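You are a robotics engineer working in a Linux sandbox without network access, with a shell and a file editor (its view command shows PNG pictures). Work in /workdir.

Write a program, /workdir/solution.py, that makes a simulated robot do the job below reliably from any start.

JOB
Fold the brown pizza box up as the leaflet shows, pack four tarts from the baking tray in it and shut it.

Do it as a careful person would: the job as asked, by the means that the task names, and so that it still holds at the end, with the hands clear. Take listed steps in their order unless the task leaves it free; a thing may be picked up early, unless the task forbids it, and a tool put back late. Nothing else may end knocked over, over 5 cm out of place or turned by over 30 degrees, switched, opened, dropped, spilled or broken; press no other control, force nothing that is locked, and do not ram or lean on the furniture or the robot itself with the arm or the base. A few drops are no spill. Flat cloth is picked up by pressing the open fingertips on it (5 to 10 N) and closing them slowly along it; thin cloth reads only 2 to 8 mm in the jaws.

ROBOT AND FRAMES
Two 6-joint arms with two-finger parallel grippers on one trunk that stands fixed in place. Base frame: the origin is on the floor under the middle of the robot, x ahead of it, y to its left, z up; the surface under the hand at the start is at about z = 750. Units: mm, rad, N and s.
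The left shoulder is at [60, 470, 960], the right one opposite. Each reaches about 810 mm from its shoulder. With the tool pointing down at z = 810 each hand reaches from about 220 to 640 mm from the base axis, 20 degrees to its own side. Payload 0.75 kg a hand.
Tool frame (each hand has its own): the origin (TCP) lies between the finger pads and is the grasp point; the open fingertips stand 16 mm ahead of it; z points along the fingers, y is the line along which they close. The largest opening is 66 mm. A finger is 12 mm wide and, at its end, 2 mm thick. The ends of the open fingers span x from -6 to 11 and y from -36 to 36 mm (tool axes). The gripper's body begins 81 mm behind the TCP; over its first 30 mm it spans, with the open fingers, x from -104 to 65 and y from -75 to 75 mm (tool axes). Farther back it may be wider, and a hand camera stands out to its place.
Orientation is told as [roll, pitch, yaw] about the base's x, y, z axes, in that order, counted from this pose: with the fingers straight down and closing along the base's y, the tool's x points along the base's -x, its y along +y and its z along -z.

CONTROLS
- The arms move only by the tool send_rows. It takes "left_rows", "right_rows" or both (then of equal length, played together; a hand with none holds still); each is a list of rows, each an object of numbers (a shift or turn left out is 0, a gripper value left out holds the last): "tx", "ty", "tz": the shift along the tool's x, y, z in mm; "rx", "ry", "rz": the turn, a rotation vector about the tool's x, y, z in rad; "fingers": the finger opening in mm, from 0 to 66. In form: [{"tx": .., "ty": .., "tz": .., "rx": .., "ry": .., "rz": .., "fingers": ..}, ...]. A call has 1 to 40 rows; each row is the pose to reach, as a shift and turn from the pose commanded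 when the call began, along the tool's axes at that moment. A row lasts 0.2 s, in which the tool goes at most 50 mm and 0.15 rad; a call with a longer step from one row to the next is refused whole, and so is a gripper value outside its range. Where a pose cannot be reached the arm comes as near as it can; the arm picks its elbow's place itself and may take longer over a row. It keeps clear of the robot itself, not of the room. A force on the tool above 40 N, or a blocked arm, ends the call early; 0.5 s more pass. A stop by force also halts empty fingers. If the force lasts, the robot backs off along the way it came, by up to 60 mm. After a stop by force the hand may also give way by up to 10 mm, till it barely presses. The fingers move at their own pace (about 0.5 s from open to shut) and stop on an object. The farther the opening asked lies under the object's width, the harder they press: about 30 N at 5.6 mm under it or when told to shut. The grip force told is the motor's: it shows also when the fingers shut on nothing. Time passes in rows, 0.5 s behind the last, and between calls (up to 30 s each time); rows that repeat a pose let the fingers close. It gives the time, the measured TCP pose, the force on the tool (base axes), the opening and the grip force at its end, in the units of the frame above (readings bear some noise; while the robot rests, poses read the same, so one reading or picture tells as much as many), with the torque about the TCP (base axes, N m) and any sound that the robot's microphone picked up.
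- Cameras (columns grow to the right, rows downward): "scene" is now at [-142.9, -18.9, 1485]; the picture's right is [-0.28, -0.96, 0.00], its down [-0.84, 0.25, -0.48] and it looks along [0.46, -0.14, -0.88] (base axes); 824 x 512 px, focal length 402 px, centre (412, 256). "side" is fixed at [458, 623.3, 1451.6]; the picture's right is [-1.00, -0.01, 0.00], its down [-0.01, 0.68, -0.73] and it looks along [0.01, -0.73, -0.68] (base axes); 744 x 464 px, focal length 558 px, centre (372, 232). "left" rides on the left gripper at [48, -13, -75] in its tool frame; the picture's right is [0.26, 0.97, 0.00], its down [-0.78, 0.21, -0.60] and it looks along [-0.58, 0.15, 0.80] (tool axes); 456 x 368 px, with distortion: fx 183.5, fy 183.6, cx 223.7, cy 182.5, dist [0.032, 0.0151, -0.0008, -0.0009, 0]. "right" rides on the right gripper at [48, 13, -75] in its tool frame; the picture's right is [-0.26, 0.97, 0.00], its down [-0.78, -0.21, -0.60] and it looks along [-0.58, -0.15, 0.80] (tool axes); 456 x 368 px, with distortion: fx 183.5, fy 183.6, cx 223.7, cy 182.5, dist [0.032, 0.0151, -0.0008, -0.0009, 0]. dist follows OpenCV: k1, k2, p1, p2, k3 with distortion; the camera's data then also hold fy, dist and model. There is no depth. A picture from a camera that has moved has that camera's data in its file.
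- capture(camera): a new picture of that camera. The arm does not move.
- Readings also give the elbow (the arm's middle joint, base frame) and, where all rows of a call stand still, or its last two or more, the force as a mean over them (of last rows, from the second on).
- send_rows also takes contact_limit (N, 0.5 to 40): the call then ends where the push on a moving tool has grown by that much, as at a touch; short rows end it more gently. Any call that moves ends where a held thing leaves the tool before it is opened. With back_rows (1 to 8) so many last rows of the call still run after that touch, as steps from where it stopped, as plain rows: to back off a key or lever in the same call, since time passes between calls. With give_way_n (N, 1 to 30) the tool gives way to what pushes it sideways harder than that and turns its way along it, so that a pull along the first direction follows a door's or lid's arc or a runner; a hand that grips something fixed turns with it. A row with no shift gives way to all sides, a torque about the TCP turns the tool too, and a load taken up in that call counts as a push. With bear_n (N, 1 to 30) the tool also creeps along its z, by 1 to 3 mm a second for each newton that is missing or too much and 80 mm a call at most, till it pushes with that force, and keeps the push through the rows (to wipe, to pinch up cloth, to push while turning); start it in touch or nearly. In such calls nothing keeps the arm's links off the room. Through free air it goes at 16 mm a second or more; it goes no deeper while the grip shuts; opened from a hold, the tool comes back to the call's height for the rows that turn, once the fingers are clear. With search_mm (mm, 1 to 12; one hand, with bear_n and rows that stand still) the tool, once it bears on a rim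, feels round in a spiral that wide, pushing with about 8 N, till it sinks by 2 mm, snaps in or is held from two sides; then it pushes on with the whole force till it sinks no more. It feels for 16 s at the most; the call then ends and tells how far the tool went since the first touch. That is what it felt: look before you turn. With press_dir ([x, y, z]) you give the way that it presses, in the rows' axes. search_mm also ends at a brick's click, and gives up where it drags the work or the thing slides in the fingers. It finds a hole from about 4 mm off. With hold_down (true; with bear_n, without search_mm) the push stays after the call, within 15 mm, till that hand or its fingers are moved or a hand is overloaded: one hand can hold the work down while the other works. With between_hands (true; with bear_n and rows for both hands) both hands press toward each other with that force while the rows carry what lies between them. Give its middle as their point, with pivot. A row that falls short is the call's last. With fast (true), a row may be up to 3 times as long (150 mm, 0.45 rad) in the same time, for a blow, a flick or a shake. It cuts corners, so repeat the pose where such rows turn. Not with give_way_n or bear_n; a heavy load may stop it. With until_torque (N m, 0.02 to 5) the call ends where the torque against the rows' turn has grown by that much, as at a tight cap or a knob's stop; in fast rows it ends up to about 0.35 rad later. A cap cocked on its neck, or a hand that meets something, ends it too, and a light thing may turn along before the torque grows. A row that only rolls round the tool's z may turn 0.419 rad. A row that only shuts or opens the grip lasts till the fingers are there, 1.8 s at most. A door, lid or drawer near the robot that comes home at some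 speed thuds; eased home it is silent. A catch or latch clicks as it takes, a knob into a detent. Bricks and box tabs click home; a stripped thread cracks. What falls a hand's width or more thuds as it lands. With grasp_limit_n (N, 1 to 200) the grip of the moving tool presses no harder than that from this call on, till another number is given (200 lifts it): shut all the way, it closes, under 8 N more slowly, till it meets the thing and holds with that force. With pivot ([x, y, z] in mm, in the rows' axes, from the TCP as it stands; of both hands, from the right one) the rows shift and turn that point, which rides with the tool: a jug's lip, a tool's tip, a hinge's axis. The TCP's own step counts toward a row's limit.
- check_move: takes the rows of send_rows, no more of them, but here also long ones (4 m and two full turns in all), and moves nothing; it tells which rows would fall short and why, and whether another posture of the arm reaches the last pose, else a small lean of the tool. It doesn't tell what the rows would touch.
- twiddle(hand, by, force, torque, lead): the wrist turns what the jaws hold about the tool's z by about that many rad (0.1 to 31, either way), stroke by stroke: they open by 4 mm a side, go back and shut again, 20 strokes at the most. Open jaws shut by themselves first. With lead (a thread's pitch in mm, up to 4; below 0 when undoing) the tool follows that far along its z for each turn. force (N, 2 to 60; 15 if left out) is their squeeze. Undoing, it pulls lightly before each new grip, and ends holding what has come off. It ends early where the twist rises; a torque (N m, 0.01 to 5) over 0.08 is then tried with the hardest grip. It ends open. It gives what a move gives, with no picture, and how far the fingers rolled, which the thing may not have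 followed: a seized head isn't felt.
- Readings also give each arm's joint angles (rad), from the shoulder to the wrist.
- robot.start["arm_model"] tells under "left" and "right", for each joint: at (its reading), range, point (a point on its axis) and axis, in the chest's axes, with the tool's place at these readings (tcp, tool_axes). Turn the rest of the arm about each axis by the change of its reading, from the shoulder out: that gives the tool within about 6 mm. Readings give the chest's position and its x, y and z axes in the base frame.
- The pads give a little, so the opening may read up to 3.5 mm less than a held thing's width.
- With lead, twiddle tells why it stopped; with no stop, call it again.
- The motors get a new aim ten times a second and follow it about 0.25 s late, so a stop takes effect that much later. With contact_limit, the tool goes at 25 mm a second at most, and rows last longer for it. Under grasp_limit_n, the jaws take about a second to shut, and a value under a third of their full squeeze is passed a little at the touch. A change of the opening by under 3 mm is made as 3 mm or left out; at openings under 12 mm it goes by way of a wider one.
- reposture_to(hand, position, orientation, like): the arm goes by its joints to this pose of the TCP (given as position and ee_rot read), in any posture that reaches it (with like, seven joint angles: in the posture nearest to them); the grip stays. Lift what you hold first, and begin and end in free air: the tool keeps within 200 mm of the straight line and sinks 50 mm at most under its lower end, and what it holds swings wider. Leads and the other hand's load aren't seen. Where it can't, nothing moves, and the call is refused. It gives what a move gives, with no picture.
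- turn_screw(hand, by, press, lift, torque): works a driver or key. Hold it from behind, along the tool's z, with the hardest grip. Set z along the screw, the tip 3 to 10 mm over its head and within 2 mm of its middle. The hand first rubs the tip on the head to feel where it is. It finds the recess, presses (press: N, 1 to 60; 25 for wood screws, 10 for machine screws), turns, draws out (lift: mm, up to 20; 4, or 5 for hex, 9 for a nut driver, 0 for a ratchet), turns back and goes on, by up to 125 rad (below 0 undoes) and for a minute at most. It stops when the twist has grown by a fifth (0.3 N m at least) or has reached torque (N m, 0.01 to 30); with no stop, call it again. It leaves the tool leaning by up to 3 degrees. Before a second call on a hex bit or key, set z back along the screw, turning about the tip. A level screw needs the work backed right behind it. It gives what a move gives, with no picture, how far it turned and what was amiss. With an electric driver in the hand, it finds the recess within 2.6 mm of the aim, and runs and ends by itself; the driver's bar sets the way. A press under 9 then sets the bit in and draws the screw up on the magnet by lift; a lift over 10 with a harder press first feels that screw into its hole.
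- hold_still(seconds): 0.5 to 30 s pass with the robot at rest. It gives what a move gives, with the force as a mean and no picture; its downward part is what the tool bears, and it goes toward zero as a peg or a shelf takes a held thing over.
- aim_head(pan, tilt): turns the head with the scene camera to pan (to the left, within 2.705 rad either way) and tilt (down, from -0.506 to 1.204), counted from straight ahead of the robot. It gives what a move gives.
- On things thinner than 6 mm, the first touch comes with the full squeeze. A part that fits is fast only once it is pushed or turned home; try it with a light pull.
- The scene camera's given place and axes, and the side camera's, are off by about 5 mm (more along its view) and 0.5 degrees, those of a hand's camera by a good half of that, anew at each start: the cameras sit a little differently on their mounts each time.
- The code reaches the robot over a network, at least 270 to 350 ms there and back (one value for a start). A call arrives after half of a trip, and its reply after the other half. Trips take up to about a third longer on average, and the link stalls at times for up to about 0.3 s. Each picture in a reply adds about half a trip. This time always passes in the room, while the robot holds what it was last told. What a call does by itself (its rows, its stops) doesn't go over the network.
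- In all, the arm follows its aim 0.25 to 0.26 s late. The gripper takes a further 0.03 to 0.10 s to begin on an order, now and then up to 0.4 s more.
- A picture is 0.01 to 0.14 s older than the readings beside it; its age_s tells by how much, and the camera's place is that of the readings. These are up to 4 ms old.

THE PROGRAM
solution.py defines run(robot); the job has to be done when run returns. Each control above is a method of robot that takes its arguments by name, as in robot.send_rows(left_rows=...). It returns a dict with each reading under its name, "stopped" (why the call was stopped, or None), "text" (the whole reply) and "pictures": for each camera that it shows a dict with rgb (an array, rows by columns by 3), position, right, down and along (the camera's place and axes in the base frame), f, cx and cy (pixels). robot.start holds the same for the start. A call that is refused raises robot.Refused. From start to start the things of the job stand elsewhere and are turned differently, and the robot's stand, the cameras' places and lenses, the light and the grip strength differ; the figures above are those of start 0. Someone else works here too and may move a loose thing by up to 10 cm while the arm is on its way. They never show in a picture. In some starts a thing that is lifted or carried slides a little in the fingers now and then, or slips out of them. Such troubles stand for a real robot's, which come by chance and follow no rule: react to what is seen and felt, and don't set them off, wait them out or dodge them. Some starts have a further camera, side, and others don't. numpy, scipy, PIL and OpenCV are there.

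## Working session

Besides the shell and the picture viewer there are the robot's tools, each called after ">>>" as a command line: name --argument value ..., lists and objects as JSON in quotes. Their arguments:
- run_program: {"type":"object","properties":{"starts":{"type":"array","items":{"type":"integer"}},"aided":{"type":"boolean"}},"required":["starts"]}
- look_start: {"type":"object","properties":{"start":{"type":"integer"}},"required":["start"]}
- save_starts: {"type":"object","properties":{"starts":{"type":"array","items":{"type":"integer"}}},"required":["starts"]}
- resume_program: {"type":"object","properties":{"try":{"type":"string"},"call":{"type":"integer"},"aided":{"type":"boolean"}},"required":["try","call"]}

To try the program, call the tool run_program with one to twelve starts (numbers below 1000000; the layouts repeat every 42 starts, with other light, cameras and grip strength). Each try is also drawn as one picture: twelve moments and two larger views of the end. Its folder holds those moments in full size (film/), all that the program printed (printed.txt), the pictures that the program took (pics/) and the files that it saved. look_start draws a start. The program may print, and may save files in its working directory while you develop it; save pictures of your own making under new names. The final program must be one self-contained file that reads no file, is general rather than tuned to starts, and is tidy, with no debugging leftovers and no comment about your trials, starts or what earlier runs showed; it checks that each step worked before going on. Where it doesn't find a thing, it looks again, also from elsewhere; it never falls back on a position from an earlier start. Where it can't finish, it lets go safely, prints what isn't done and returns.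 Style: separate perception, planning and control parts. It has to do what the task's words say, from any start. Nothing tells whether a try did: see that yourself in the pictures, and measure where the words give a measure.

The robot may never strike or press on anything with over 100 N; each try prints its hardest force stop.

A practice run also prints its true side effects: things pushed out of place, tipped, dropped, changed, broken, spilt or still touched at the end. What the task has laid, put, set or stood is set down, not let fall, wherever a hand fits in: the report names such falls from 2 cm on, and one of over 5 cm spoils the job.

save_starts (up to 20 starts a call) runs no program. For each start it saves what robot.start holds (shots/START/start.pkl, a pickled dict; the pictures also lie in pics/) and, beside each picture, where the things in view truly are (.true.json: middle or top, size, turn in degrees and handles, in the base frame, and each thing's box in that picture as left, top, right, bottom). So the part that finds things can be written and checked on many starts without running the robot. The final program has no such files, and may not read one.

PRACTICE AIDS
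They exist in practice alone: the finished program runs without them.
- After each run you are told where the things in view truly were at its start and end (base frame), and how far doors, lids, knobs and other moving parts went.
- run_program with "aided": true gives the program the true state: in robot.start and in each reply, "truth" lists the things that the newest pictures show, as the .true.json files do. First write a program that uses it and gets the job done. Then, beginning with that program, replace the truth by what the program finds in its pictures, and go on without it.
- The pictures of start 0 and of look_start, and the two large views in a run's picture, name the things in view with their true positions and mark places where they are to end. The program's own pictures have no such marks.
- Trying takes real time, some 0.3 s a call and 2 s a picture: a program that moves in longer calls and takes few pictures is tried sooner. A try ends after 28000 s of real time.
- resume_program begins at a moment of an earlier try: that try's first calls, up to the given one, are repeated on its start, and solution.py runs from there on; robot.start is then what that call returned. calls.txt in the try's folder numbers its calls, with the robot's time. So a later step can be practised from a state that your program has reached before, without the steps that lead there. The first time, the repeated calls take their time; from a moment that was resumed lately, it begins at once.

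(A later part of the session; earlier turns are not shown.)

```bash
cd /workdir && cat src/f_job.py dev/x1.py
```

```text
# ==========================================================================
# Control: the job
# ==========================================================================

BEAR, NIP = 16.0, 13.0


class Job:
    HOVER = 70.0

    def __init__(self, robot):
        self.robot = robot
        self.right, self.left = Arm(robot, 'right'), Arm(robot, 'left')
        self.right.other, self.left.other = self.left, self.right
        self.box = None
        self.shape = Shape()

    @property
    def folds(self):
        return self.shape.folds

    # ---- keeping track of the box ----

    def find_box(self):
        view = View(self.robot.start['pictures']['scene'])
        self.box, score = search_box(view, view.frame, shift(420, -240, TABLE), self.folds, 200, 49)
        if score < 0.45:
            raise Failure('the box was not found')

    def match(self, arm, view, box, guesses, spread, spread_turn):
        """The best fit of the box to a hand's picture, starting from this frame; None if it is poor."""
        calibration = arm.calibration
        if spread:
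            calibration.expect_box(box, spread, spread_turn)
        seen_at, doubt = calibration.predict(arm.joints())
        fits = [fit_box(view, seen_at, inv(calibration.mount), doubt, self.shape.guessing(guess))
                for guess in guesses]
        fit = max(filter(None, fits), key=lambda f: (f.matched - 4 * f.missed) / (f.matched + f.missed + 20), default=None)
        return fit if fit and fit.matched >= max(25, 1.3 * fit.missed) else None

    def look(self, guesses=({},), spread=8.0, spread_turn=3.0, arm=None):
        """Measures the box from where the hand is, trying each guess of the changed folds."""
        arm = arm or self.right
        for attempt in range(2):
            view = arm.picture()
            camera = arm.calibration.tool(arm.joints()) @ arm.calibration.mount
            fit = self.match(arm, view, self.box, guesses, spread, spread_turn)
            if fit is None:
                found, _ = search_box(view, camera, self.level_box(), {**self.folds, **guesses[-1]}, 126, 35)
                fit = self.match(arm, view, found, guesses, 10, 4)
            if fit:
                break
            if attempt:
                raise Failure('the box is not where it was expected')
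            arm.travel(self.level_box() @ shift(z=50) @ OVERVIEW, OPEN)
        arm.calibration.update(arm.joints(), fit)
        self.box = arm.calibration.tool(arm.joints()) @ arm.calibration.mount @ fit.seen_at
        self.shape = fit.shape
        return fit

    def level_box(self):
        return shift(*self.box[:3, 3]) @ turn(z=heading(self.box))

    def hover(self, place, guesses=({},), **spreads):
        """Goes to a tip frame given in the box frame and looks, again if the box has moved."""
        for _ in range(3):
            self.right.travel(self.box @ place, OPEN)
            fit = self.look(guesses, **spreads)
            guesses, spreads = ({},), {}
            off = untwist(inv(self.box @ place) @ self.right.tip())
            if np.linalg.norm(off[:3]) < 40 and np.linalg.norm(off[3:]) < 12:
                break
        return fit

    def overview(self, guesses=({},), place=OVERVIEW):
        self.hover(place, guesses, spread=15, spread_turn=5)

    def survey(self):
        """Views of the blank at rest from several sides, which calibrate the arm."""
        views = [shift(0, -130, 140) @ turn(z=90), shift(-130, -150, 110) @ turn(x=30),
                 shift(-30, -40, 140) @ turn(z=-70) @ turn(x=30), shift(-70, -60, 90) @ turn(z=90) @ turn(x=35)]
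        spread = 20
        for place in views:
            if self.right.posture(self.box @ place @ DOWN) is not None:
                self.right.travel(self.box @ place @ DOWN, OPEN)
                self.look(spread=spread)
                spread = 0

    # ---- moving the box ----

    def drag(self, way):
        """Slides the flat blank with both fingertips pressed on its floor."""
        grip = shift(-30, -20, CARD) @ turn(z=90) @ DOWN
        self.hover(shift(z=self.HOVER) @ grip)
        start = self.level_box()
        steps = [Step(start @ shift(z=rise) @ grip) for rise in (40, 15, 5)]
        count = int(np.linalg.norm(way) / 12) + 1
        for share in [0, 0] + list(np.arange(1, count + 1) / count) + [1, 1]:
            steps.append(Step(shift(*way * share) @ start @ grip, OPEN, downward(9)))
        steps += [Step(shift(*way, rise) @ start @ grip) for rise in (5, 30, 70, 110, 110)]
        self.right.follow(steps)
        self.box = shift(*way * 0.85) @ start
        self.overview()

    def carry(self, goal):
        """Slides and turns the box by its raised near side."""
        self.hover(shift(z=self.HOVER) @ face_grip('near side', 85))
        start = self.level_box()
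        grip = face_grip('near side', 85)
        self.right.follow([Step(start @ shift(z=rise) @ grip, OPEN) for rise in (40, 15, 0, 0)] +
                          [Step(start @ grip, 0.0)], grasp_limit_n=200)
        if not 0.0 < self.right.reading('width') < 8:
            print('   grip?', self.right.reading('width'))
        angle = heading(inv(start) @ goal)
        count = int(max(np.linalg.norm((goal - start)[:2, 3]) / 15, abs(angle) / 4)) + 1
        for share in np.arange(1, count + 1) / count:
            self.box = shift(*(goal - start)[:2, 3] * share) @ start @ turn(z=angle * share)
            steps = [] if share * count < 1.5 else steps
            steps.append(Step(self.box @ grip))
        steps += [Step(self.box @ grip), Step(self.box @ grip, 30.0)]
        self.right.follow(steps + [Step(self.box @ shift(z=rise) @ grip, OPEN) for rise in (5, 30, 70, 70)])
        self.overview([{'near side': self.folds['near side']}])

    # ---- folding ----

    def bear(self, plan, roll):
        """Settles the press straight down and, on a flat flap, rolls till both fingertips bear; returns the roll."""
        arm, rising, level = self.right, False, plan.angle >= 10
        push = (self.box @ plan.crease)[:3, :3] @ (0, -1.5, -BEAR)
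        for _ in range(12):
            force, lever = arm.load()
            inward = -plan.sign * lever / (OPEN / 2)
            if force > 6 and not level:
                level = inward > -0.3 and (rising or inward < 0.6)
                rising = inward <= -0.3
                roll += 0 if level else 0.6 if rising else -1.2
            if not arm.correct_push(push, 3.5) and level:
                break
            arm.follow(placed(self.box, [plan.step(roll, OPEN)]))
        return roll

    def pinch(self, plan, goal):
        """One stroke that folds a flap farther."""
        arm, roll = self.right, -3.0 if plan.angle < 10 else -0.5
        arm.follow(placed(self.box, plan.near(roll)))
        arm.true_up()
        arm.follow(placed(self.box, plan.land(roll)), grasp_limit_n=NIP)
        roll = self.bear(plan, roll); self.tips(plan, 'bear %.1f' % roll)
        if plan.angle < 40:
            arm.grip([OPEN - 4, plan.nip()])
            self.tips(plan, 'nip %.1f' % roll)
            plan.anchor(inv(self.box) @ arm.tip(), arm.reading('width'))
        arm.follow(placed(self.box, plan.fold(roll, goal)), bear_n=BEAR)
        self.tips(plan, 'swept %.0f' % plan.reached); self.peek()
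        if plan.reached >= goal:
            arm.wait(6)
        arm.follow(placed(self.box, plan.release()))

    def angle(self, flap):
        return max(sum(self.folds.get(name, 0.0) for name in flap.hinges), 0.0)

    def plan_pinch(self, flap, angle):
        plans = [Pinch(flap.crease, flap.length, flipped, angle) for flipped in (False, True)]
        return max(plans, key=lambda plan: min(self.right.room([self.box @ tip for tip in plan.rolls()]), 0.2))

    def crease(self, name):
        """Folds a flap that lies on the table till it rests at its least angle or more."""
        flap, guesses = FLAPS[name], ({},)
        count, corner = len(flap.hinges), 6.0 * (name == 'front wall')

        def plan():
            return self.plan_pinch(flap, self.angle(flap) + corner)

        for _ in range(6):
            if self.angle(flap) >= flap.least:
                return
            self.hover(plan().above(self.HOVER + 3 * corner), guesses)
            stroke, before = plan(), self.angle(flap) / count
            self.pinch(stroke, flap.goal)
            guesses = [dict.fromkeys(flap.hinges, rest)
                       for rest in np.linspace(before, rest_after(stroke.reached / count) + 4, 4)]
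            if corner:
                guesses = [{**guess, 'top': self.folds['top'] - 4, 'inner': self.folds['inner'] - 4} for guess in guesses]
            if stroke.angle > 4:
                self.overview(guesses, LID_VIEW if PANELS[flap.hinges[0]].parent == 'lid' else OVERVIEW)
                guesses = ({},)
        raise Failure(f'the {name} does not stay up')

    def twist_ear(self, name, goal):
        """Takes an ear by its faces, twists it past its place, and lets go where it comes to rest."""
        def grip(angle, rise=0.0):
            return shift(z=rise) @ self.box @ ear_grip(name, {**self.folds, name: angle})

        arm, start, rest = self.right, self.folds.get(name, 0.0), rest_after(goal)
        arm.travel(grip(start, 45), 44.0)
        arm.follow([Step(grip(start, rise)) for rise in (20, 5, 0, 0)] + [Step(grip(start), 0.0)], grasp_limit_n=20)
        self.tell('gripped'); self.peek()
        arm.follow([Step(grip(angle)) for angle in np.linspace(start, goal, 20)[1:]])
        self.tell('twisted'); self.peek()
        arm.wait(4)
        arm.follow([Step(grip(angle)) for angle in np.linspace(goal, rest, 8)[1:]] + [Step(grip(rest), 24.0)] * 2
                   + [Step(grip(rest, rise), OPEN if rise > 20 else None) for rise in (10, 30, 55)])
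        self.peek()
        self.overview([{name: angle} for angle in np.linspace(start, rest + 5, 4)])

    def hold_down(self):
        """Pins the box's floor to the table with the right hand's shut fingertips."""
        def spot(rise):
            return self.box @ shift(0, -45, CARD + rise) @ turn(x=15) @ turn(z=90) @ DOWN

        arm = self.right
        arm.travel(spot(80), 0.0)
        arm.follow([Step(spot(rise)) for rise in (40, 18, 9, 7)])
        arm.true_up()
        arm.follow([Step(spot(rise)) for rise in (4, 1)] + [Step(spot(0), None, downward(press)) for press in (5, 10, PRESS)])
        for _ in range(4):
            if not arm.correct_push(downward(BEAR), 4):
                break
            arm.follow([Step(spot(0), None, downward(PRESS))])
        return [Step(spot(rise)) for rise in (2, 10, 40, 80)]

    def roll_over(self):
        arm, names = self.left, 'front top inner ffe nfe ns fs'
        spread = 15
        for place in (shift(0, 150, 140) @ turn(x=-20) @ turn(z=-90), shift(-70, 90, 130) @ turn(x=-25),
                      shift(-30, 110, 110) @ turn(x=-35) @ turn(z=-50)):
            arm.travel(self.box @ place @ DOWN, OPEN)
            self.look(spread=spread, arm=arm)
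            spread = 0
        plan = RollOver(self.folds)
        arm.travel(self.box @ plan.approach()[0].tip, OPEN)
        self.look(spread=0, arm=arm)
        self.hover(shift(0, -45, 100) @ turn(z=90) @ DOWN)
        right_box = self.box
        let_go = self.hold_down()
        self.tell('held'); self.save('held')
        self.turn_over()
        self.right.follow(let_go)
        self.peek(names); self.save('hooked')
        self.box = right_box
        self.take_over()

    def turn_over(self):
        arm, names = self.left, 'front top inner ffe nfe ns fs'
        self.look(arm=arm)
        plan = RollOver(self.folds)
        arm.follow(placed(self.box, plan.approach()))
        arm.true_up()
        steps = placed(self.box, plan.raise_wall())
        arm.follow(steps)
        self.tell('raised', arm=arm); self.peek(names)
        arm.hold_to(steps[-1])
        self.tell('raised', arm=arm); self.peek(names)
        self.save('upright')
        arm.follow(placed(self.box, plan.turn_over()))
        self.tell('turn', arm=arm); self.peek(names)
        self.save('turned')
        arm.follow(plan.hook(arm.tip()))
        self.tell('hook', arm=arm); self.peek(names)

    def take_over(self):
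        arm, names = self.right, 'front top inner ffe nfe ns fs'
        arm.travel(self.box @ wall_grip(54, 95, 7), 54.0)
        self.tell('above'); self.peek(names); self.peek(names, 'scene')
        print(self.robot.check_move(right_rows=[{'tz': 25.0}, {'tz': 45.0}, {'tz': 67.0}, {'tz': 75.0, 'ty': 15.0}])['text'])
        arm.follow([Step(self.box @ wall_grip(54, height, 7)) for height in (70, 50, 35, 28, 28)])
        arm.true_up()
        self.tell('astride'); self.peek(names); self.peek(names, 'scene'); self.save('astride')
        arm.follow([Step(self.box @ wall_grip(width, 28, gap), width) for width, gap in ((54, 7), (46, 4), (38, 2), (30, 1), (22, 0), (16, 0))]
                   + [Step(self.box @ wall_grip(10, 28), 0.0)] * 2, grasp_limit_n=12)
        self.tell('pinched'); self.peek(names)
        self.left.follow(RollOver(self.folds).release(self.left.tip(self.left.aim)))
        self.tell('alone'); self.peek(names); self.save('pinched')
        for height, force in ((28, 10), (26, 16), (23, 22), (20, 25)):
            arm.follow([Step(self.box @ wall_grip(10, height), None, downward(force))] * 3)
            self.tell('press'); self.peek(names)
        self.save('pressed')
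        arm.follow([Step(self.box @ wall_grip(10, 20))] * 2 + [Step(self.box @ wall_grip(10, 20), 30.0)] * 2)
        self.tell('open'); self.peek(names)
def exp(j):
    R = j.right
    j.find_box(); print('found', f1([*j.box[:2, 3], heading(j.box)]))
    j.survey(); print('mount', f1(R.calibration.mount[:3, 3] - R.stated_mount[:3, 3]))
    print('cal', f1(R.calibration.state), f1(np.sqrt(np.diag(R.calibration.doubt))))
    for _ in range(2):
        away = j.box[:2, 3] - R.chain.shoulder[:2]
        if np.linalg.norm(away) < 480: break
        j.drag(np.array([0, math.sqrt(max(460 ** 2 - away[0] ** 2, 150 ** 2)) - away[1]]) * 1.1)
    j.save('cal')
    j.crease('near side', WALL, 0, 80, 148); j.save('near')
    x = np.clip(j.box[0, 3], 390, 430)
    j.carry(shift(x, -280 - (x - 390), 750)); j.save('moved')
    j.crease('far side', WALL, 1, 80, 148); j.save('sides')
```

```bash
cd /workdir && cat dev/x2_lid_ok.py dev/harness.py dev/build.py dev/dry.py dev/o.sh dev/pk.py
```

```text
HIGH_VIEW = shift(10, -115, 280) @ turn(z=-90) @ DOWN
N = 'back lid flap fw nw'
def over(j, place, fingers=OPEN, height=280):
    arm = j.right; goal = j.box @ place; now = arm.tip(arm.aim); top = TABLE + height
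    if not arm.in_step: arm.settle()
    def raised(f):
        f = shift(z=max(top - f[2, 3], 0)) @ f; upright = shift(*f[:3, 3]) @ turn(z=heading(f @ DOWN)) @ DOWN
        return next((g for g in (blend(f, upright, s) for s in (0, .3, .6, 1)) if arm.room([g]) > 0.1), upright)
    for f in (raised(now), raised(goal), goal):
        if np.abs(untwist(inv(arm.tip(arm.aim)) @ f)).max() > 3: arm.travel(f, fingers)
def high(j, guesses=({},), spread=6):
    over(j, HIGH_VIEW); j.look(guesses, spread=spread, spread_turn=spread / 3); j.peek(N)
def best(j, name, frames):
    return max((Tuck(name, f) for f in (0, 1)), key=lambda t: min(j.right.room([j.box @ x for x in frames(t)]), 0.6))
def tip_back(j):
    arm = j.right
    j.hover(shift(z=60) @ FRONT_GRIP)
    arm.follow([Step(j.box @ shift(z=r) @ FRONT_GRIP, 40.0) for r in (40, 15, 0, 0)] + [Step(j.box @ FRONT_GRIP, 0.0)] * 2, grasp_limit_n=18)
    j.tell('gripped')
    def arc(angles): return [Step(j.box @ tipped(a) @ FRONT_GRIP, None, downward(min(5, a / 5))) for a in angles]
    arm.follow(arc(np.linspace(0, 96, 19))); j.tell('tipped'); j.peek(N + ' front top inner'); j.peek(N, 'scene')
    arm.wait(4)
    arm.follow(arc(np.linspace(96, 0, 19)) + arc([0]) + [Step(j.box @ FRONT_GRIP, 40.0)] * 2 + [Step(j.box @ shift(z=r) @ FRONT_GRIP, OPEN) for r in (25, 60)])
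    j.shape = j.shape.guessing({'lid': -4}, 3)
    high(j, [{'back': a} for a in (25, 35, 45)], 12)
def hold(j):
    arm = j.left; right_box, shape = j.box, j.shape
    arm.travel(j.box @ shift(0, 40, 70) @ SIDE_GRIP @ shift(z=-40), OPEN); j.look(arm=arm, spread=12)
    arm.travel(j.box @ SIDE_GRIP @ shift(z=-60), OPEN); j.look(arm=arm, spread=0)
    arm.follow([Step(j.box @ SIDE_GRIP @ shift(z=-d), 36.0) for d in (45, 30, 30)]); arm.true_up()
    arm.follow([Step(j.box @ SIDE_GRIP @ shift(z=-d), 36.0) for d in (15, 5, 0, 0)] + [Step(j.box @ SIDE_GRIP, 0.0)] * 2, grasp_limit_n=200)
    j.tell('held', arm=arm); j.peek(N + ' ns', 'left')
    j.box, j.shape = right_box, shape
    high(j)
def stand(j):
    arm = j.right; start = dict(j.folds)
    def path(a, b, n): return [{k: a[k] + s * (b[k] - a[k]) for k in ('back', 'lid')} for s in np.linspace(0, 1, n)]
    bent, rest = {'back': 52, 'lid': 74}, {'back': 46, 'lid': 40}
    t = best(j, 'flap', lambda t: [t.face(f, -18) for f in path(start, bent, 12)])
    over(j, t.face(start, 85)); j.look(spread=0); start = dict(j.folds)
    arm.follow([Step(j.box @ t.face(start, r), OPEN) for r in (60, 30, 0, -18, -18)] + [Step(j.box @ t.face(start, -18), 0.0)] * 2, grasp_limit_n=15)
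    j.tell('gripped'); j.peek(N)
    arm.follow([Step(j.box @ t.face(f, -18)) for f in path(start, bent, 16)]); j.tell('bent'); j.peek(N); arm.wait(4)
    arm.follow([Step(j.box @ t.face(f, -18)) for f in path(bent, rest, 8)] + [Step(j.box @ t.face(rest, -18), OPEN)] * 2
               + [Step(j.box @ t.face(rest, r)) for r in (10, 40, 70)])
    j.shape = j.shape.guessing(rest, 8); high(j)
def twist_panel(j, name, goal, wait=4):
    arm = j.right; start = dict(j.folds); a0 = start.get(name, 0.0)
    lay = {'back': 42, 'lid': 25} if name == 'flap' else {}
    def state(s, angle): return {**start, name: angle, **{k: start[k] + s * (v - start[k]) for k, v in lay.items()}}
    t = best(j, name, lambda t: [t.face(state(s, a0 + s * (goal - a0))) for s in np.linspace(0, 1, 12)])
    def back(f, d): return t.face(f) @ shift(z=-d)
    over(j, back(start, 50)); j.look(spread=0); start = dict(j.folds)
    arm.follow([Step(j.box @ back(start, d), OPEN) for d in (40, 30, 30)]); arm.true_up()
    arm.follow([Step(j.box @ back(start, d), OPEN) for d in (15, 0, 0)] + [Step(j.box @ t.face(start), 0.0)] * 2, grasp_limit_n=22)
    j.tell('gripped'); j.peek(N)
    for s0, s1 in ((0, .8), (.8, .9), (.9, 1)):
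        arm.follow([Step(j.box @ t.face(state(s, a0 + s * (goal - a0)))) for s in np.linspace(s0, s1, 2 + int(14 * (s1 - s0)))[1:]]); j.tell('twisted %.0f' % (a0 + s1 * (goal - a0))); j.peek(N)
    arm.wait(wait); j.peek(N); rest = rest_after(goal); end = state(0.1, rest)
    arm.follow([Step(j.box @ t.face(state(1 - 0.9 * s, goal + s * (rest - goal)))) for s in np.linspace(0, 1, 10)[1:]] + [Step(j.box @ t.face(end), 30.0)] * 2
               + [Step(j.box @ back(end, d), 30.0 if d < 30 else OPEN) for d in (12, 25, 45)])
    j.peek(N); high(j, [{name: a} for a in (rest, 50, 20)])
def squeeze(j, name, goal=172, lead=4):
    arm = j.right; start = dict(j.folds)
    def path(t, n=7):
        return [t.astride({**start, name: start[name] + s * (goal - start[name])}, *[np.interp(s, (0, .4), (33, 27))] * 2) for s in np.linspace(0, 1, n)]
    t = best(j, name, lambda t: [p[0] for p in path(t)])
    over(j, path(t)[0][0] @ shift(z=-55)); j.look(spread=0); start = dict(j.folds); P = path(t)
    arm.follow([Step(j.box @ P[0][0] @ shift(z=-d), OPEN) for d in (45, 35, 35)]); arm.true_up()
    arm.follow([Step(j.box @ P[0][0] @ shift(z=-d), OPEN) for d in (20, 8, 0)] + [Step(j.box @ P[0][0], P[0][1] + 2)] * 2, grasp_limit_n=200); j.tell('astride'); j.peek(N)
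    inward = -lead * (j.box @ t.frame(start))[:3, 1]
    ws = [w for _, w in P]
    arm.follow([Step(shift(*inward * min(1, (i + 1) / 2)) @ j.box @ tip, max(w - 2, 0)) for i, ((tip, _), w) in enumerate(zip(P[1:] + P[-1:], [(a + b) / 2 for a, b in zip(ws, ws[1:] + ws[-1:])]))]); j.tell('squeezed'); j.peek(N)
    arm.wait(5); j.peek(N)
    Q = [t.astride({**start, name: a}) for a in np.linspace(goal, 100, 8)[1:]]
    arm.follow([Step(j.box @ tip, w + 4) for tip, w in Q] + [Step(j.box @ Q[-1][0] @ shift(z=-d), OPEN) for d in (0, 15, 35, 50)])
    high(j, [{name: a} for a in (100, 80, 60)])
def on_lid(back, lid, r, gap=0.0, lean=0.0):
    p = apply(panel_frames({'back': back, 'lid': lid})['lid'], (0, -139.5 - r, 0))
    return shift(*p) @ shift(0, -gap - 5 * sin(back + lid)) @ turn(x=lean) @ turn(z=-90) @ DOWN
BACKSTOP = shift(0, 96, 36) @ turn(x=-42) @ turn(z=90) @ DOWN
def backstop(j):
    L = j.left; t = L.tip(L.aim); rb, shape = j.box, j.shape
    L.follow([Step(t, 30.0)] * 2 + [Step(t @ shift(z=-d), 30.0 if d < 40 else OPEN) for d in (10, 25, 50, 90, 130)])
    L.travel(j.box @ shift(0, 40, 50) @ BACKSTOP, OPEN); j.look(arm=L, spread=10); j.peek(N, 'left')
    L.follow([Step(j.box @ shift(0, y, z) @ BACKSTOP) for y, z in ((30, 25), (15, 5), (10, 0), (10, 0))]); L.true_up()
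    L.follow([Step(j.box @ shift(0, y, 0) @ BACKSTOP) for y in (5, 2, 0, 0)]); j.tell('stop', arm=L); j.peek(N, 'left')
    j.lb = j.box; j.box, j.shape = rb, shape
def lever(back, lid, lean, gap, flip, r=55):
    p = apply(panel_frames({'back': back, 'lid': lid})['lid'], (0, -139.5 - r, 0))
    return shift(*p) @ shift(0, -gap) @ turn(x=lean) @ shift(0, -OPEN / 2 - 1) @ turn(z=180 * flip) @ DOWN
def lower(j):
    arm = j.right; b0, l0 = j.folds['back'], j.folds['lid']
    way = np.array([(b0, l0, 50, 25), (b0, l0, 50, 0), (65, 55, 45, -2), (85, 62, 40, -3), (90, 68, 37, -3)])
    j.flip = max((0, 1), key=lambda f: min(arm.room([j.box @ lever(*w, f) for w in way]), .5))
    print('room', [arm.room([j.box @ lever(*w, f) for w in way]) for f in (0, 1)])
    over(j, shift(0, -50, 60) @ lever(*way[0], j.flip))
    arm.follow([Step(j.box @ shift(0, -d * .8, d) @ lever(*way[0], j.flip)) for d in (40, 20, 0, 0)]); arm.true_up(); j.peek(N, 'scene')
    for i in range(4):
        arm.follow([Step(j.box @ lever(*(way[i] + s * (way[i + 1] - way[i])), j.flip), None, np.array([0, 1.5, -1.0 * i]) * (i > 0)) for s in np.linspace(0, 1, 6)[1:]]); j.tell('leg %d' % i); j.peek(N, 'left'); j.peek(N, 'scene')
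def on_flap(lid, flap, gap=0.0, push=0.0, depth=26):
    f = panel_frames({'back': 90, 'lid': lid, 'flap': flap})['flap']
    p = apply(f, (0, -312 - depth, -gap - 3 * abs(sin(flap + lid - 138))))
    return Step(shift(*p) @ turn(x=-42) @ turn(z=90) @ DOWN, OPEN, f[:3, 2] * push)
def horn(y, z, push=0.0):
    return Step(shift(0, y + 2, z) @ turn(x=-38) @ DOWN, 0.0, np.array([0, -push, 0]))
def exp(j):
    L, arm = j.left, j.right
    def down(a, p): return Step(j.rb @ lever(90, a, 37 - (a - 68) * .85, -3, j.flip), None, np.array([0, 1.5, -p]))
    L.travel(j.box @ horn(150, 90).tip, 0.0)
    j.look([{'back': 90, 'lid': 68}], arm=L, spread=5); j.lb = j.box
    z = apply(panel_frames(j.folds)['flap'], (0, -350, 0))[2] - 6; print('z', z)
    L.follow(placed(j.box, [horn(*w) for w in ((135, z), (120, z), (112, z), (112, z))])); L.true_up(); j.peek(N, 'left')
    for ws in (((104, z, 0), (96, z - 2, 1), (90, z - 5, 2)), ((83, z - 8, 3), (77, z - 11, 3)), ((75, 64, 3), (75, 59, 3), (75, 55, 3))):
        L.follow(placed(j.box, [horn(*w) for w in ws + ws[-1:]])); j.tell('horn', arm=L); j.peek(N, 'left')
    j.peek(N, 'scene'); j.save('horn')
    for a, p in ((76, 4), (80, 6), (82, 9)):
        arm.follow([down(a, p)] * 3); j.tell('down', j.rb); j.peek(N, 'left')
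    j.save('tucked')
    L.follow(placed(j.box, [horn(*w) for w in ((78, 57), (84, 59), (95, 62), (120, 75), (150, 90))])); j.peek(N, 'left')
    for a, p in ((86, 5), (90, 6), (90, 9)):
        arm.follow([down(a, p)] * 3); j.tell('press', j.rb); j.peek(N, 'left')
    j.save('home')
    arm.follow([Step(j.rb @ shift(0, y, z) @ lever(90, 90, 18, 0, j.flip)) for y, z in ((0, 3), (-3, 10), (-12, 30), (-30, 70), (-40, 120))]); j.peek(N, 'left')
    for t in (2, 10, 30):
        arm.wait(t); j.peek(N, 'scene')
import pickle, base64, time, builtins, traceback
_out = open('out.txt', 'w') if not globals().get('DRY') else None
def print(*a):
    builtins.print(*a, file=_out, flush=True)
NAMES = {'right side': 'near side', 'left side': 'far side', 'right front ear': 'near front ear', 'left front ear': 'far front ear',
         'right back ear': 'near back ear', 'left back ear': 'far back ear', 'front wall': 'front', 'wall top': 'top', 'inner wall': 'inner',
         'back wall': 'back', 'lid': 'lid', 'lid flap': 'flap', 'right lid wing': 'near wing', 'left lid wing': 'far wing'}
def f1(v): return '[' + ' '.join('%.1f' % x for x in np.ravel(v)) + ']'
def short(n): return ''.join(w[0] for w in n.split()) if ' ' in n else n
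class Spy:
    def __init__(s, robot, n):
        s.robot, s.n, s.start, s.truth, s.log, s.Refused = robot, n, robot.start, robot.start.get('truth', []), [], robot.Refused
    def __getattr__(s, name):
        f = getattr(s.robot, name)
        def call(**k):
            r = f(**k); s.n += 1
            if r.get('truth') and r.get('pictures'): s.truth = r['truth']
            s.last = r
            for line in r['text'].split('\n'):
                if line.strip() and not line.startswith(('time', 'left_', 'right_', 'chest', 'head', 'stopped in', 'left joints', 'right joints', 'stops so far')) and name not in ('capture', 'check_move') and line[:25] not in SEEN:
                    print('   TEXT', s.n, line[:230])
                    if not any(w in line for w in ('heard', 'short')): SEEN.add(line[:25])
            return r
        return call
    def true_folds(s):
        return {NAMES.get(t['name'][16:], t['name']): t['now'] for t in s.truth if 'now' in t}
    def true_box(s):
        b = [t for t in s.truth if t['name'] == 'brown pizza box']
        return shift(b[0]['centre'][0], b[0]['centre'][1], 750) @ turn(z=b[0]['yaw'] - 180) if b else None
LOOKS, MOVES, SEEN = [], [], set()
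class Dev(Job):
    def look(s, *a, **k):
        arm = k.get('arm') or s.right
        before = dict(box=s.box, folds=dict(s.folds), shape=dict(s.shape.__dict__), cal=pickle.dumps(arm.calibration.__dict__ | {'chain': None}), a=a, k={x: y for x, y in k.items() if x != 'arm'}, joints=arm.joints(), arm=arm.name)
        t = time.time()
        try:
            fit = Job.look(s, *a, **k)
        finally:
            LOOKS.append(dict(before, n=s.robot.n, pic=s.robot.last['pictures'].get(arm.name), truth=s.robot.true_folds(), tbox=s.robot.true_box(), after=(s.box, dict(s.folds))))
        tf = s.robot.true_folds(); tb = s.robot.true_box()
        names = [n for n in PANELS if abs(s.folds.get(n, 0) - tf.get(n, s.folds.get(n, 0))) > 4.5 or abs(s.folds.get(n, 0) - before['folds'].get(n, 0)) > 2.5]
        print(s.robot.n, 'look %d/%d' % (fit.matched, fit.missed), 'box', f1([*s.box[:3, 3], heading(s.box)]), 'T' + f1([*tb[:2, 3], heading(tb)]) if tb is not None else '',
              ' '.join('%s=%.0f(%s)' % (short(n), s.folds.get(n, 0), '%.0f' % tf[n] if n in tf else '?') for n in names))
        if CHEAT:
            for n in tf:
                if abs(tf[n] - s.folds.get(n, 0)) > 6: s.shape = s.shape.guessing({n: tf[n]}, 3.0)
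        return fit
    def peek(s, tag='', cam='right'):
        s.robot.capture(camera=cam); tb = s.robot.true_box()
        print(s.robot.n, 'peek', tag, f1([*tb[:2, 3], heading(tb)]) if tb is not None else '', ' '.join('%s=%.0f' % (short(n), v) for n, v in sorted(s.robot.true_folds().items()) if abs(v - s.folds.get(n, 0)) > 3.5 or short(n) in tag.split()))
    def tell(s, tag, frame=None, arm=None):
        arm = arm or s.right; frame = s.box if frame is None else frame
        T = inv(frame) @ arm.tip(); A = inv(frame) @ arm.tip(arm.aim)
        print(s.robot.n, tag, 't%.0f' % arm.reply['time'], 'tip', f1(T[:3, 3]), 'err', f1((T - A)[:3, 3]), 'rot', f1(untwist(T @ inv(A))[3:]), 'F', f1(frame[:3, :3].T @ arm.reading('force')), 'w', arm.reading('width'), 'g', arm.reading('grasp_force'))
    def tips(s, p, tag):
        R = s.right; C = s.box @ p.crease; T = inv(C) @ R.tip(); w = R.reading('width')
        a, b = apply(T, [(0, -p.sign * w / 2, 0), (0, p.sign * w / 2, 0)])
        print(s.robot.n, tag, 'inner', f1(a[1:]), '/%.0f' % p.inset, 'outer', f1(b[1:]), 'w', w, 'g', R.reading('grasp_force'), 'F', f1(C[:3, :3].T @ R.reading('force')))
    def save(s, name):
        arms = {a.name: {k: v for k, v in a.__dict__.items() if k not in ('robot', 'chain', 'calibration', 'reply', 'other')} | {'reply': {k: v for k, v in a.reply.items() if k not in ('pictures', 'truth', 'arm_model', 'text')}, 'chain': a.chain.__dict__,
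                'calibration': {k: v for k, v in a.calibration.__dict__.items() if k != 'chain'}} for a in (s.right, s.left)}
        pickle.dump(dict(n=s.robot.n, arms=arms, job={k: v for k, v in s.__dict__.items() if k not in ('robot', 'right', 'left', 'shape')}, shape=s.shape.__dict__), open(f'state_{name}.pkl', 'wb'))
        print('saved', name, s.robot.n)
CHEAT = True
_send = Arm.send
def send(s, rows, options):
    out = _send(s, rows, options)
    MOVES.append(dict(n=s.robot.n, arm=s.name, sent=s.sent, joints=s.joints(), aim=s.aim, way=s.way, ok=s.in_step, left=len(out), force=s.reading('force'), torque=s.reading('ft_torque')))
    return out
Arm.send = send
def run(robot):
    if STATE:
        st = pickle.loads(base64.b64decode(STATE)); spy = Spy(robot, st['n'])
        job = Dev.__new__(Dev); job.__dict__.update(st['job']); job.robot = spy
        job.shape = Shape(**st['shape']) if 'shape' in st else Shape().guessing(job.__dict__.pop('folds'), 3.0)
        for name, d in st['arms'].items():
            a = Arm.__new__(Arm); a.__dict__.update(d); a.robot = spy
            a.chain = Chain.__new__(Chain); a.chain.__dict__.update(d['chain'])
            a.calibration = Calibration.__new__(Calibration); a.calibration.__dict__.update(d['calibration'], chain=a.chain)
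            setattr(job, name, a); a.__dict__.setdefault('in_step', False)
        job.right.other, job.left.other = job.left, job.right
    else:
        job = Dev(Spy(robot, 0))
    t = time.time()
    try:
        exp(job)
    except Failure as e:
        print('FAILURE', e, ' < '.join('%s:%d' % (f.name, f.lineno) for f in traceback.extract_tb(e.__traceback__)[::-1])); builtins.print('FAILURE', e)
    except Exception as e:
        print(traceback.format_exc()); builtins.print('CRASH', e)
    finally:
        job.save('end'); pickle.dump(dict(looks=LOOKS, moves=MOVES), open('log.pkl', 'wb')); print('real %.0f s' % (time.time() - t))
"""build.py [exp.py [run checkpoint]]: joins src into solution.py, with an experiment and a saved state if given."""
import sys, glob, base64, pickle, py_compile, time
parts = sorted(glob.glob('/workdir/src/*.py'))
text = ''.join(open(p).read() for p in parts)
if len(sys.argv) > 1:
    state = 'None'
    if len(sys.argv) > 2:
        d = glob.glob(f'/workdir/runs/{sys.argv[2]}*')[0]
        blob = open(f'{d}/state_{sys.argv[3]}.pkl', 'rb').read()
        state = repr(base64.b64encode(blob)); print('resume', d.split('/')[-1], 'call', pickle.loads(blob)['n'])
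    text += f'\nSTATE = {state}\n' + open('/workdir/dev/harness.py').read() + open(sys.argv[1]).read()
open('/workdir/solution.py', 'w').write(text)
py_compile.compile('/workdir/solution.py', doraise=True); print(time.strftime('%H:%M'))
"""Dry run of solution.py against a kinematic stand-in (no pictures) to catch slips of the pen."""
import pickle, sys, numpy as np
g = {'DRY': 1}; exec(open('/workdir/solution.py').read(), g); G = type('G', (), g)
st = pickle.load(open('/workdir/shots/%s/start.pkl' % (sys.argv[1] if len(sys.argv) > 1 else 0), 'rb'))
import json, glob
truth = [t for f in glob.glob('/workdir/shots/%s/pics/*.true.json' % (sys.argv[1] if len(sys.argv) > 1 else 0)) for t in json.load(open(f))['things']]
class Fake:
    class Refused(Exception): pass
    def __init__(s):
        s.start = dict(st, truth=truth); s.t = 0; s.r = dict(s.start)
        s.K = {h: g['Chain'](st['arm_model'][h], np.array(st['chest position'])) for h in ('left', 'right')}
        s.q = {h: s.K[h].zero.copy() for h in s.K}; s.cmd = {h: s.K[h].tool for h in s.K}; s.w = {h: 66. for h in s.K}
        if g.get('STATE'):
            for h, d in pickle.loads(g['base64'].b64decode(g['STATE']))['arms'].items():
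                s.K[h].__dict__.update(d['chain']); s.q[h] = d['aim']; s.cmd[h] = d['sent'] if d['sent'] is not None else s.K[h].tool
    def reply(s):
        r = dict(s.r, stopped=None, text='', time=s.t)
        for h in s.K:
            T = s.cmd[h]; r[h + '_position'] = T[:3, 3]; r[h + '_ee_rot'] = g['Rotation'].from_matrix((T @ g['DOWN'])[:3, :3]).as_euler('xyz')
            r[h + '_joint angles'] = np.insert(s.q[h], 2, 0); r[h + '_width'] = s.w[h]
        return r
    def go(s, h, T):
        s.cmd[h] = T; s.q[h], miss = s.K[h].solve(T, s.q[h]); lo, hi = s.K[h].limits.T
        if miss > 1 or (s.q[h] < lo).any() or (s.q[h] > hi).any(): print('   !! out of reach', h, np.round(s.q[h], 2), miss)
    def reposture_to(s, hand, position, orientation):
        s.go(hand, g['pose'](g['Rotation'].from_euler('xyz', orientation).as_matrix() @ g['DOWN'][:3, :3], position)); s.t += 1.5; return s.reply()
    def send_rows(s, **k):
        for h in s.K:
            rows = k.get(h + '_rows'); A = s.cmd[h]; L = A
            for row in rows or []:
                T = A @ g['twist']([row['tx'], row['ty'], row['tz'], *np.degrees([row['rx'], row['ry'], row['rz']])])
                d = g['untwist'](g['inv'](L) @ T); assert np.linalg.norm(d[:3]) <= 50 and np.linalg.norm(d[3:]) <= 8.59, d
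                assert 0 <= row.get('fingers', 0) <= 66, row
                s.go(h, T); L = T; s.w[h] = row.get('fingers', s.w[h]); s.t += .2
        s.t += .9; return s.reply()
    def capture(s, camera): s.t += .4; return s.reply()
    def hold_still(s, seconds): s.t += seconds; return s.reply()
    def check_move(s, **k): return s.reply()
    def aim_head(s, **k): return s.reply()
def look(s, guesses=({},), *a, **k):
    s.robot.capture(camera='right'); s.shape = s.shape.guessing(max(guesses, key=lambda d: sum(d.values()))); return g['Fit'](0, 0, 0, 99, 0)
g['Job'].look = look; g['CHEAT'] = False
_p = g['print']
g['print'] = lambda *a: _p(*a) if len(sys.argv) > 2 or any(k in str(a[0]) for k in ('Traceback', 'FAIL')) else None
g['Arm'].correct_push = lambda *a: False
g['Arm'].load = lambda s: (15.0, 0.0)
import os; os.chdir('/tmp'); f = Fake(); g['run'](f); print('sim time', f.t)
#!/bin/bash
# o.sh run [from-pattern [lines]]: a run's log, shortened
sed -n "/${2:-.}/,\$p" /workdir/runs/$1*/out.txt | sed -e 's/ tilt \[[^]]*\]//' -e 's/ true \[\([^]]*\)\]/ T[\1]/' -e 's/\.0\b//g' | head -${3:-400}
"""pk.py RUN n1 n2 ...: montage of the pictures taken at those calls."""
import sys, glob, os, re, subprocess
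d = glob.glob(f'/workdir/runs/{sys.argv[1]}*')[0]
calls = [l.split() for l in open(d + '/calls.txt') if l[:1].isdigit()]
caps = [int(c[0]) for c in calls if c[-1] == 'capture']
pics = sorted(p for p in glob.glob(d + '/pics/*.png') if not os.path.basename(p).startswith('000'))
m = dict(zip(caps[::-1], pics[::-1]))
files = [m[int(a)] + ':g' for a in sys.argv[2:]]
subprocess.run(['python3', '/workdir/dev/mont.py', '/workdir/v/m.png', '3' if len(files) != 4 else '2', '0.7'] + files)
```

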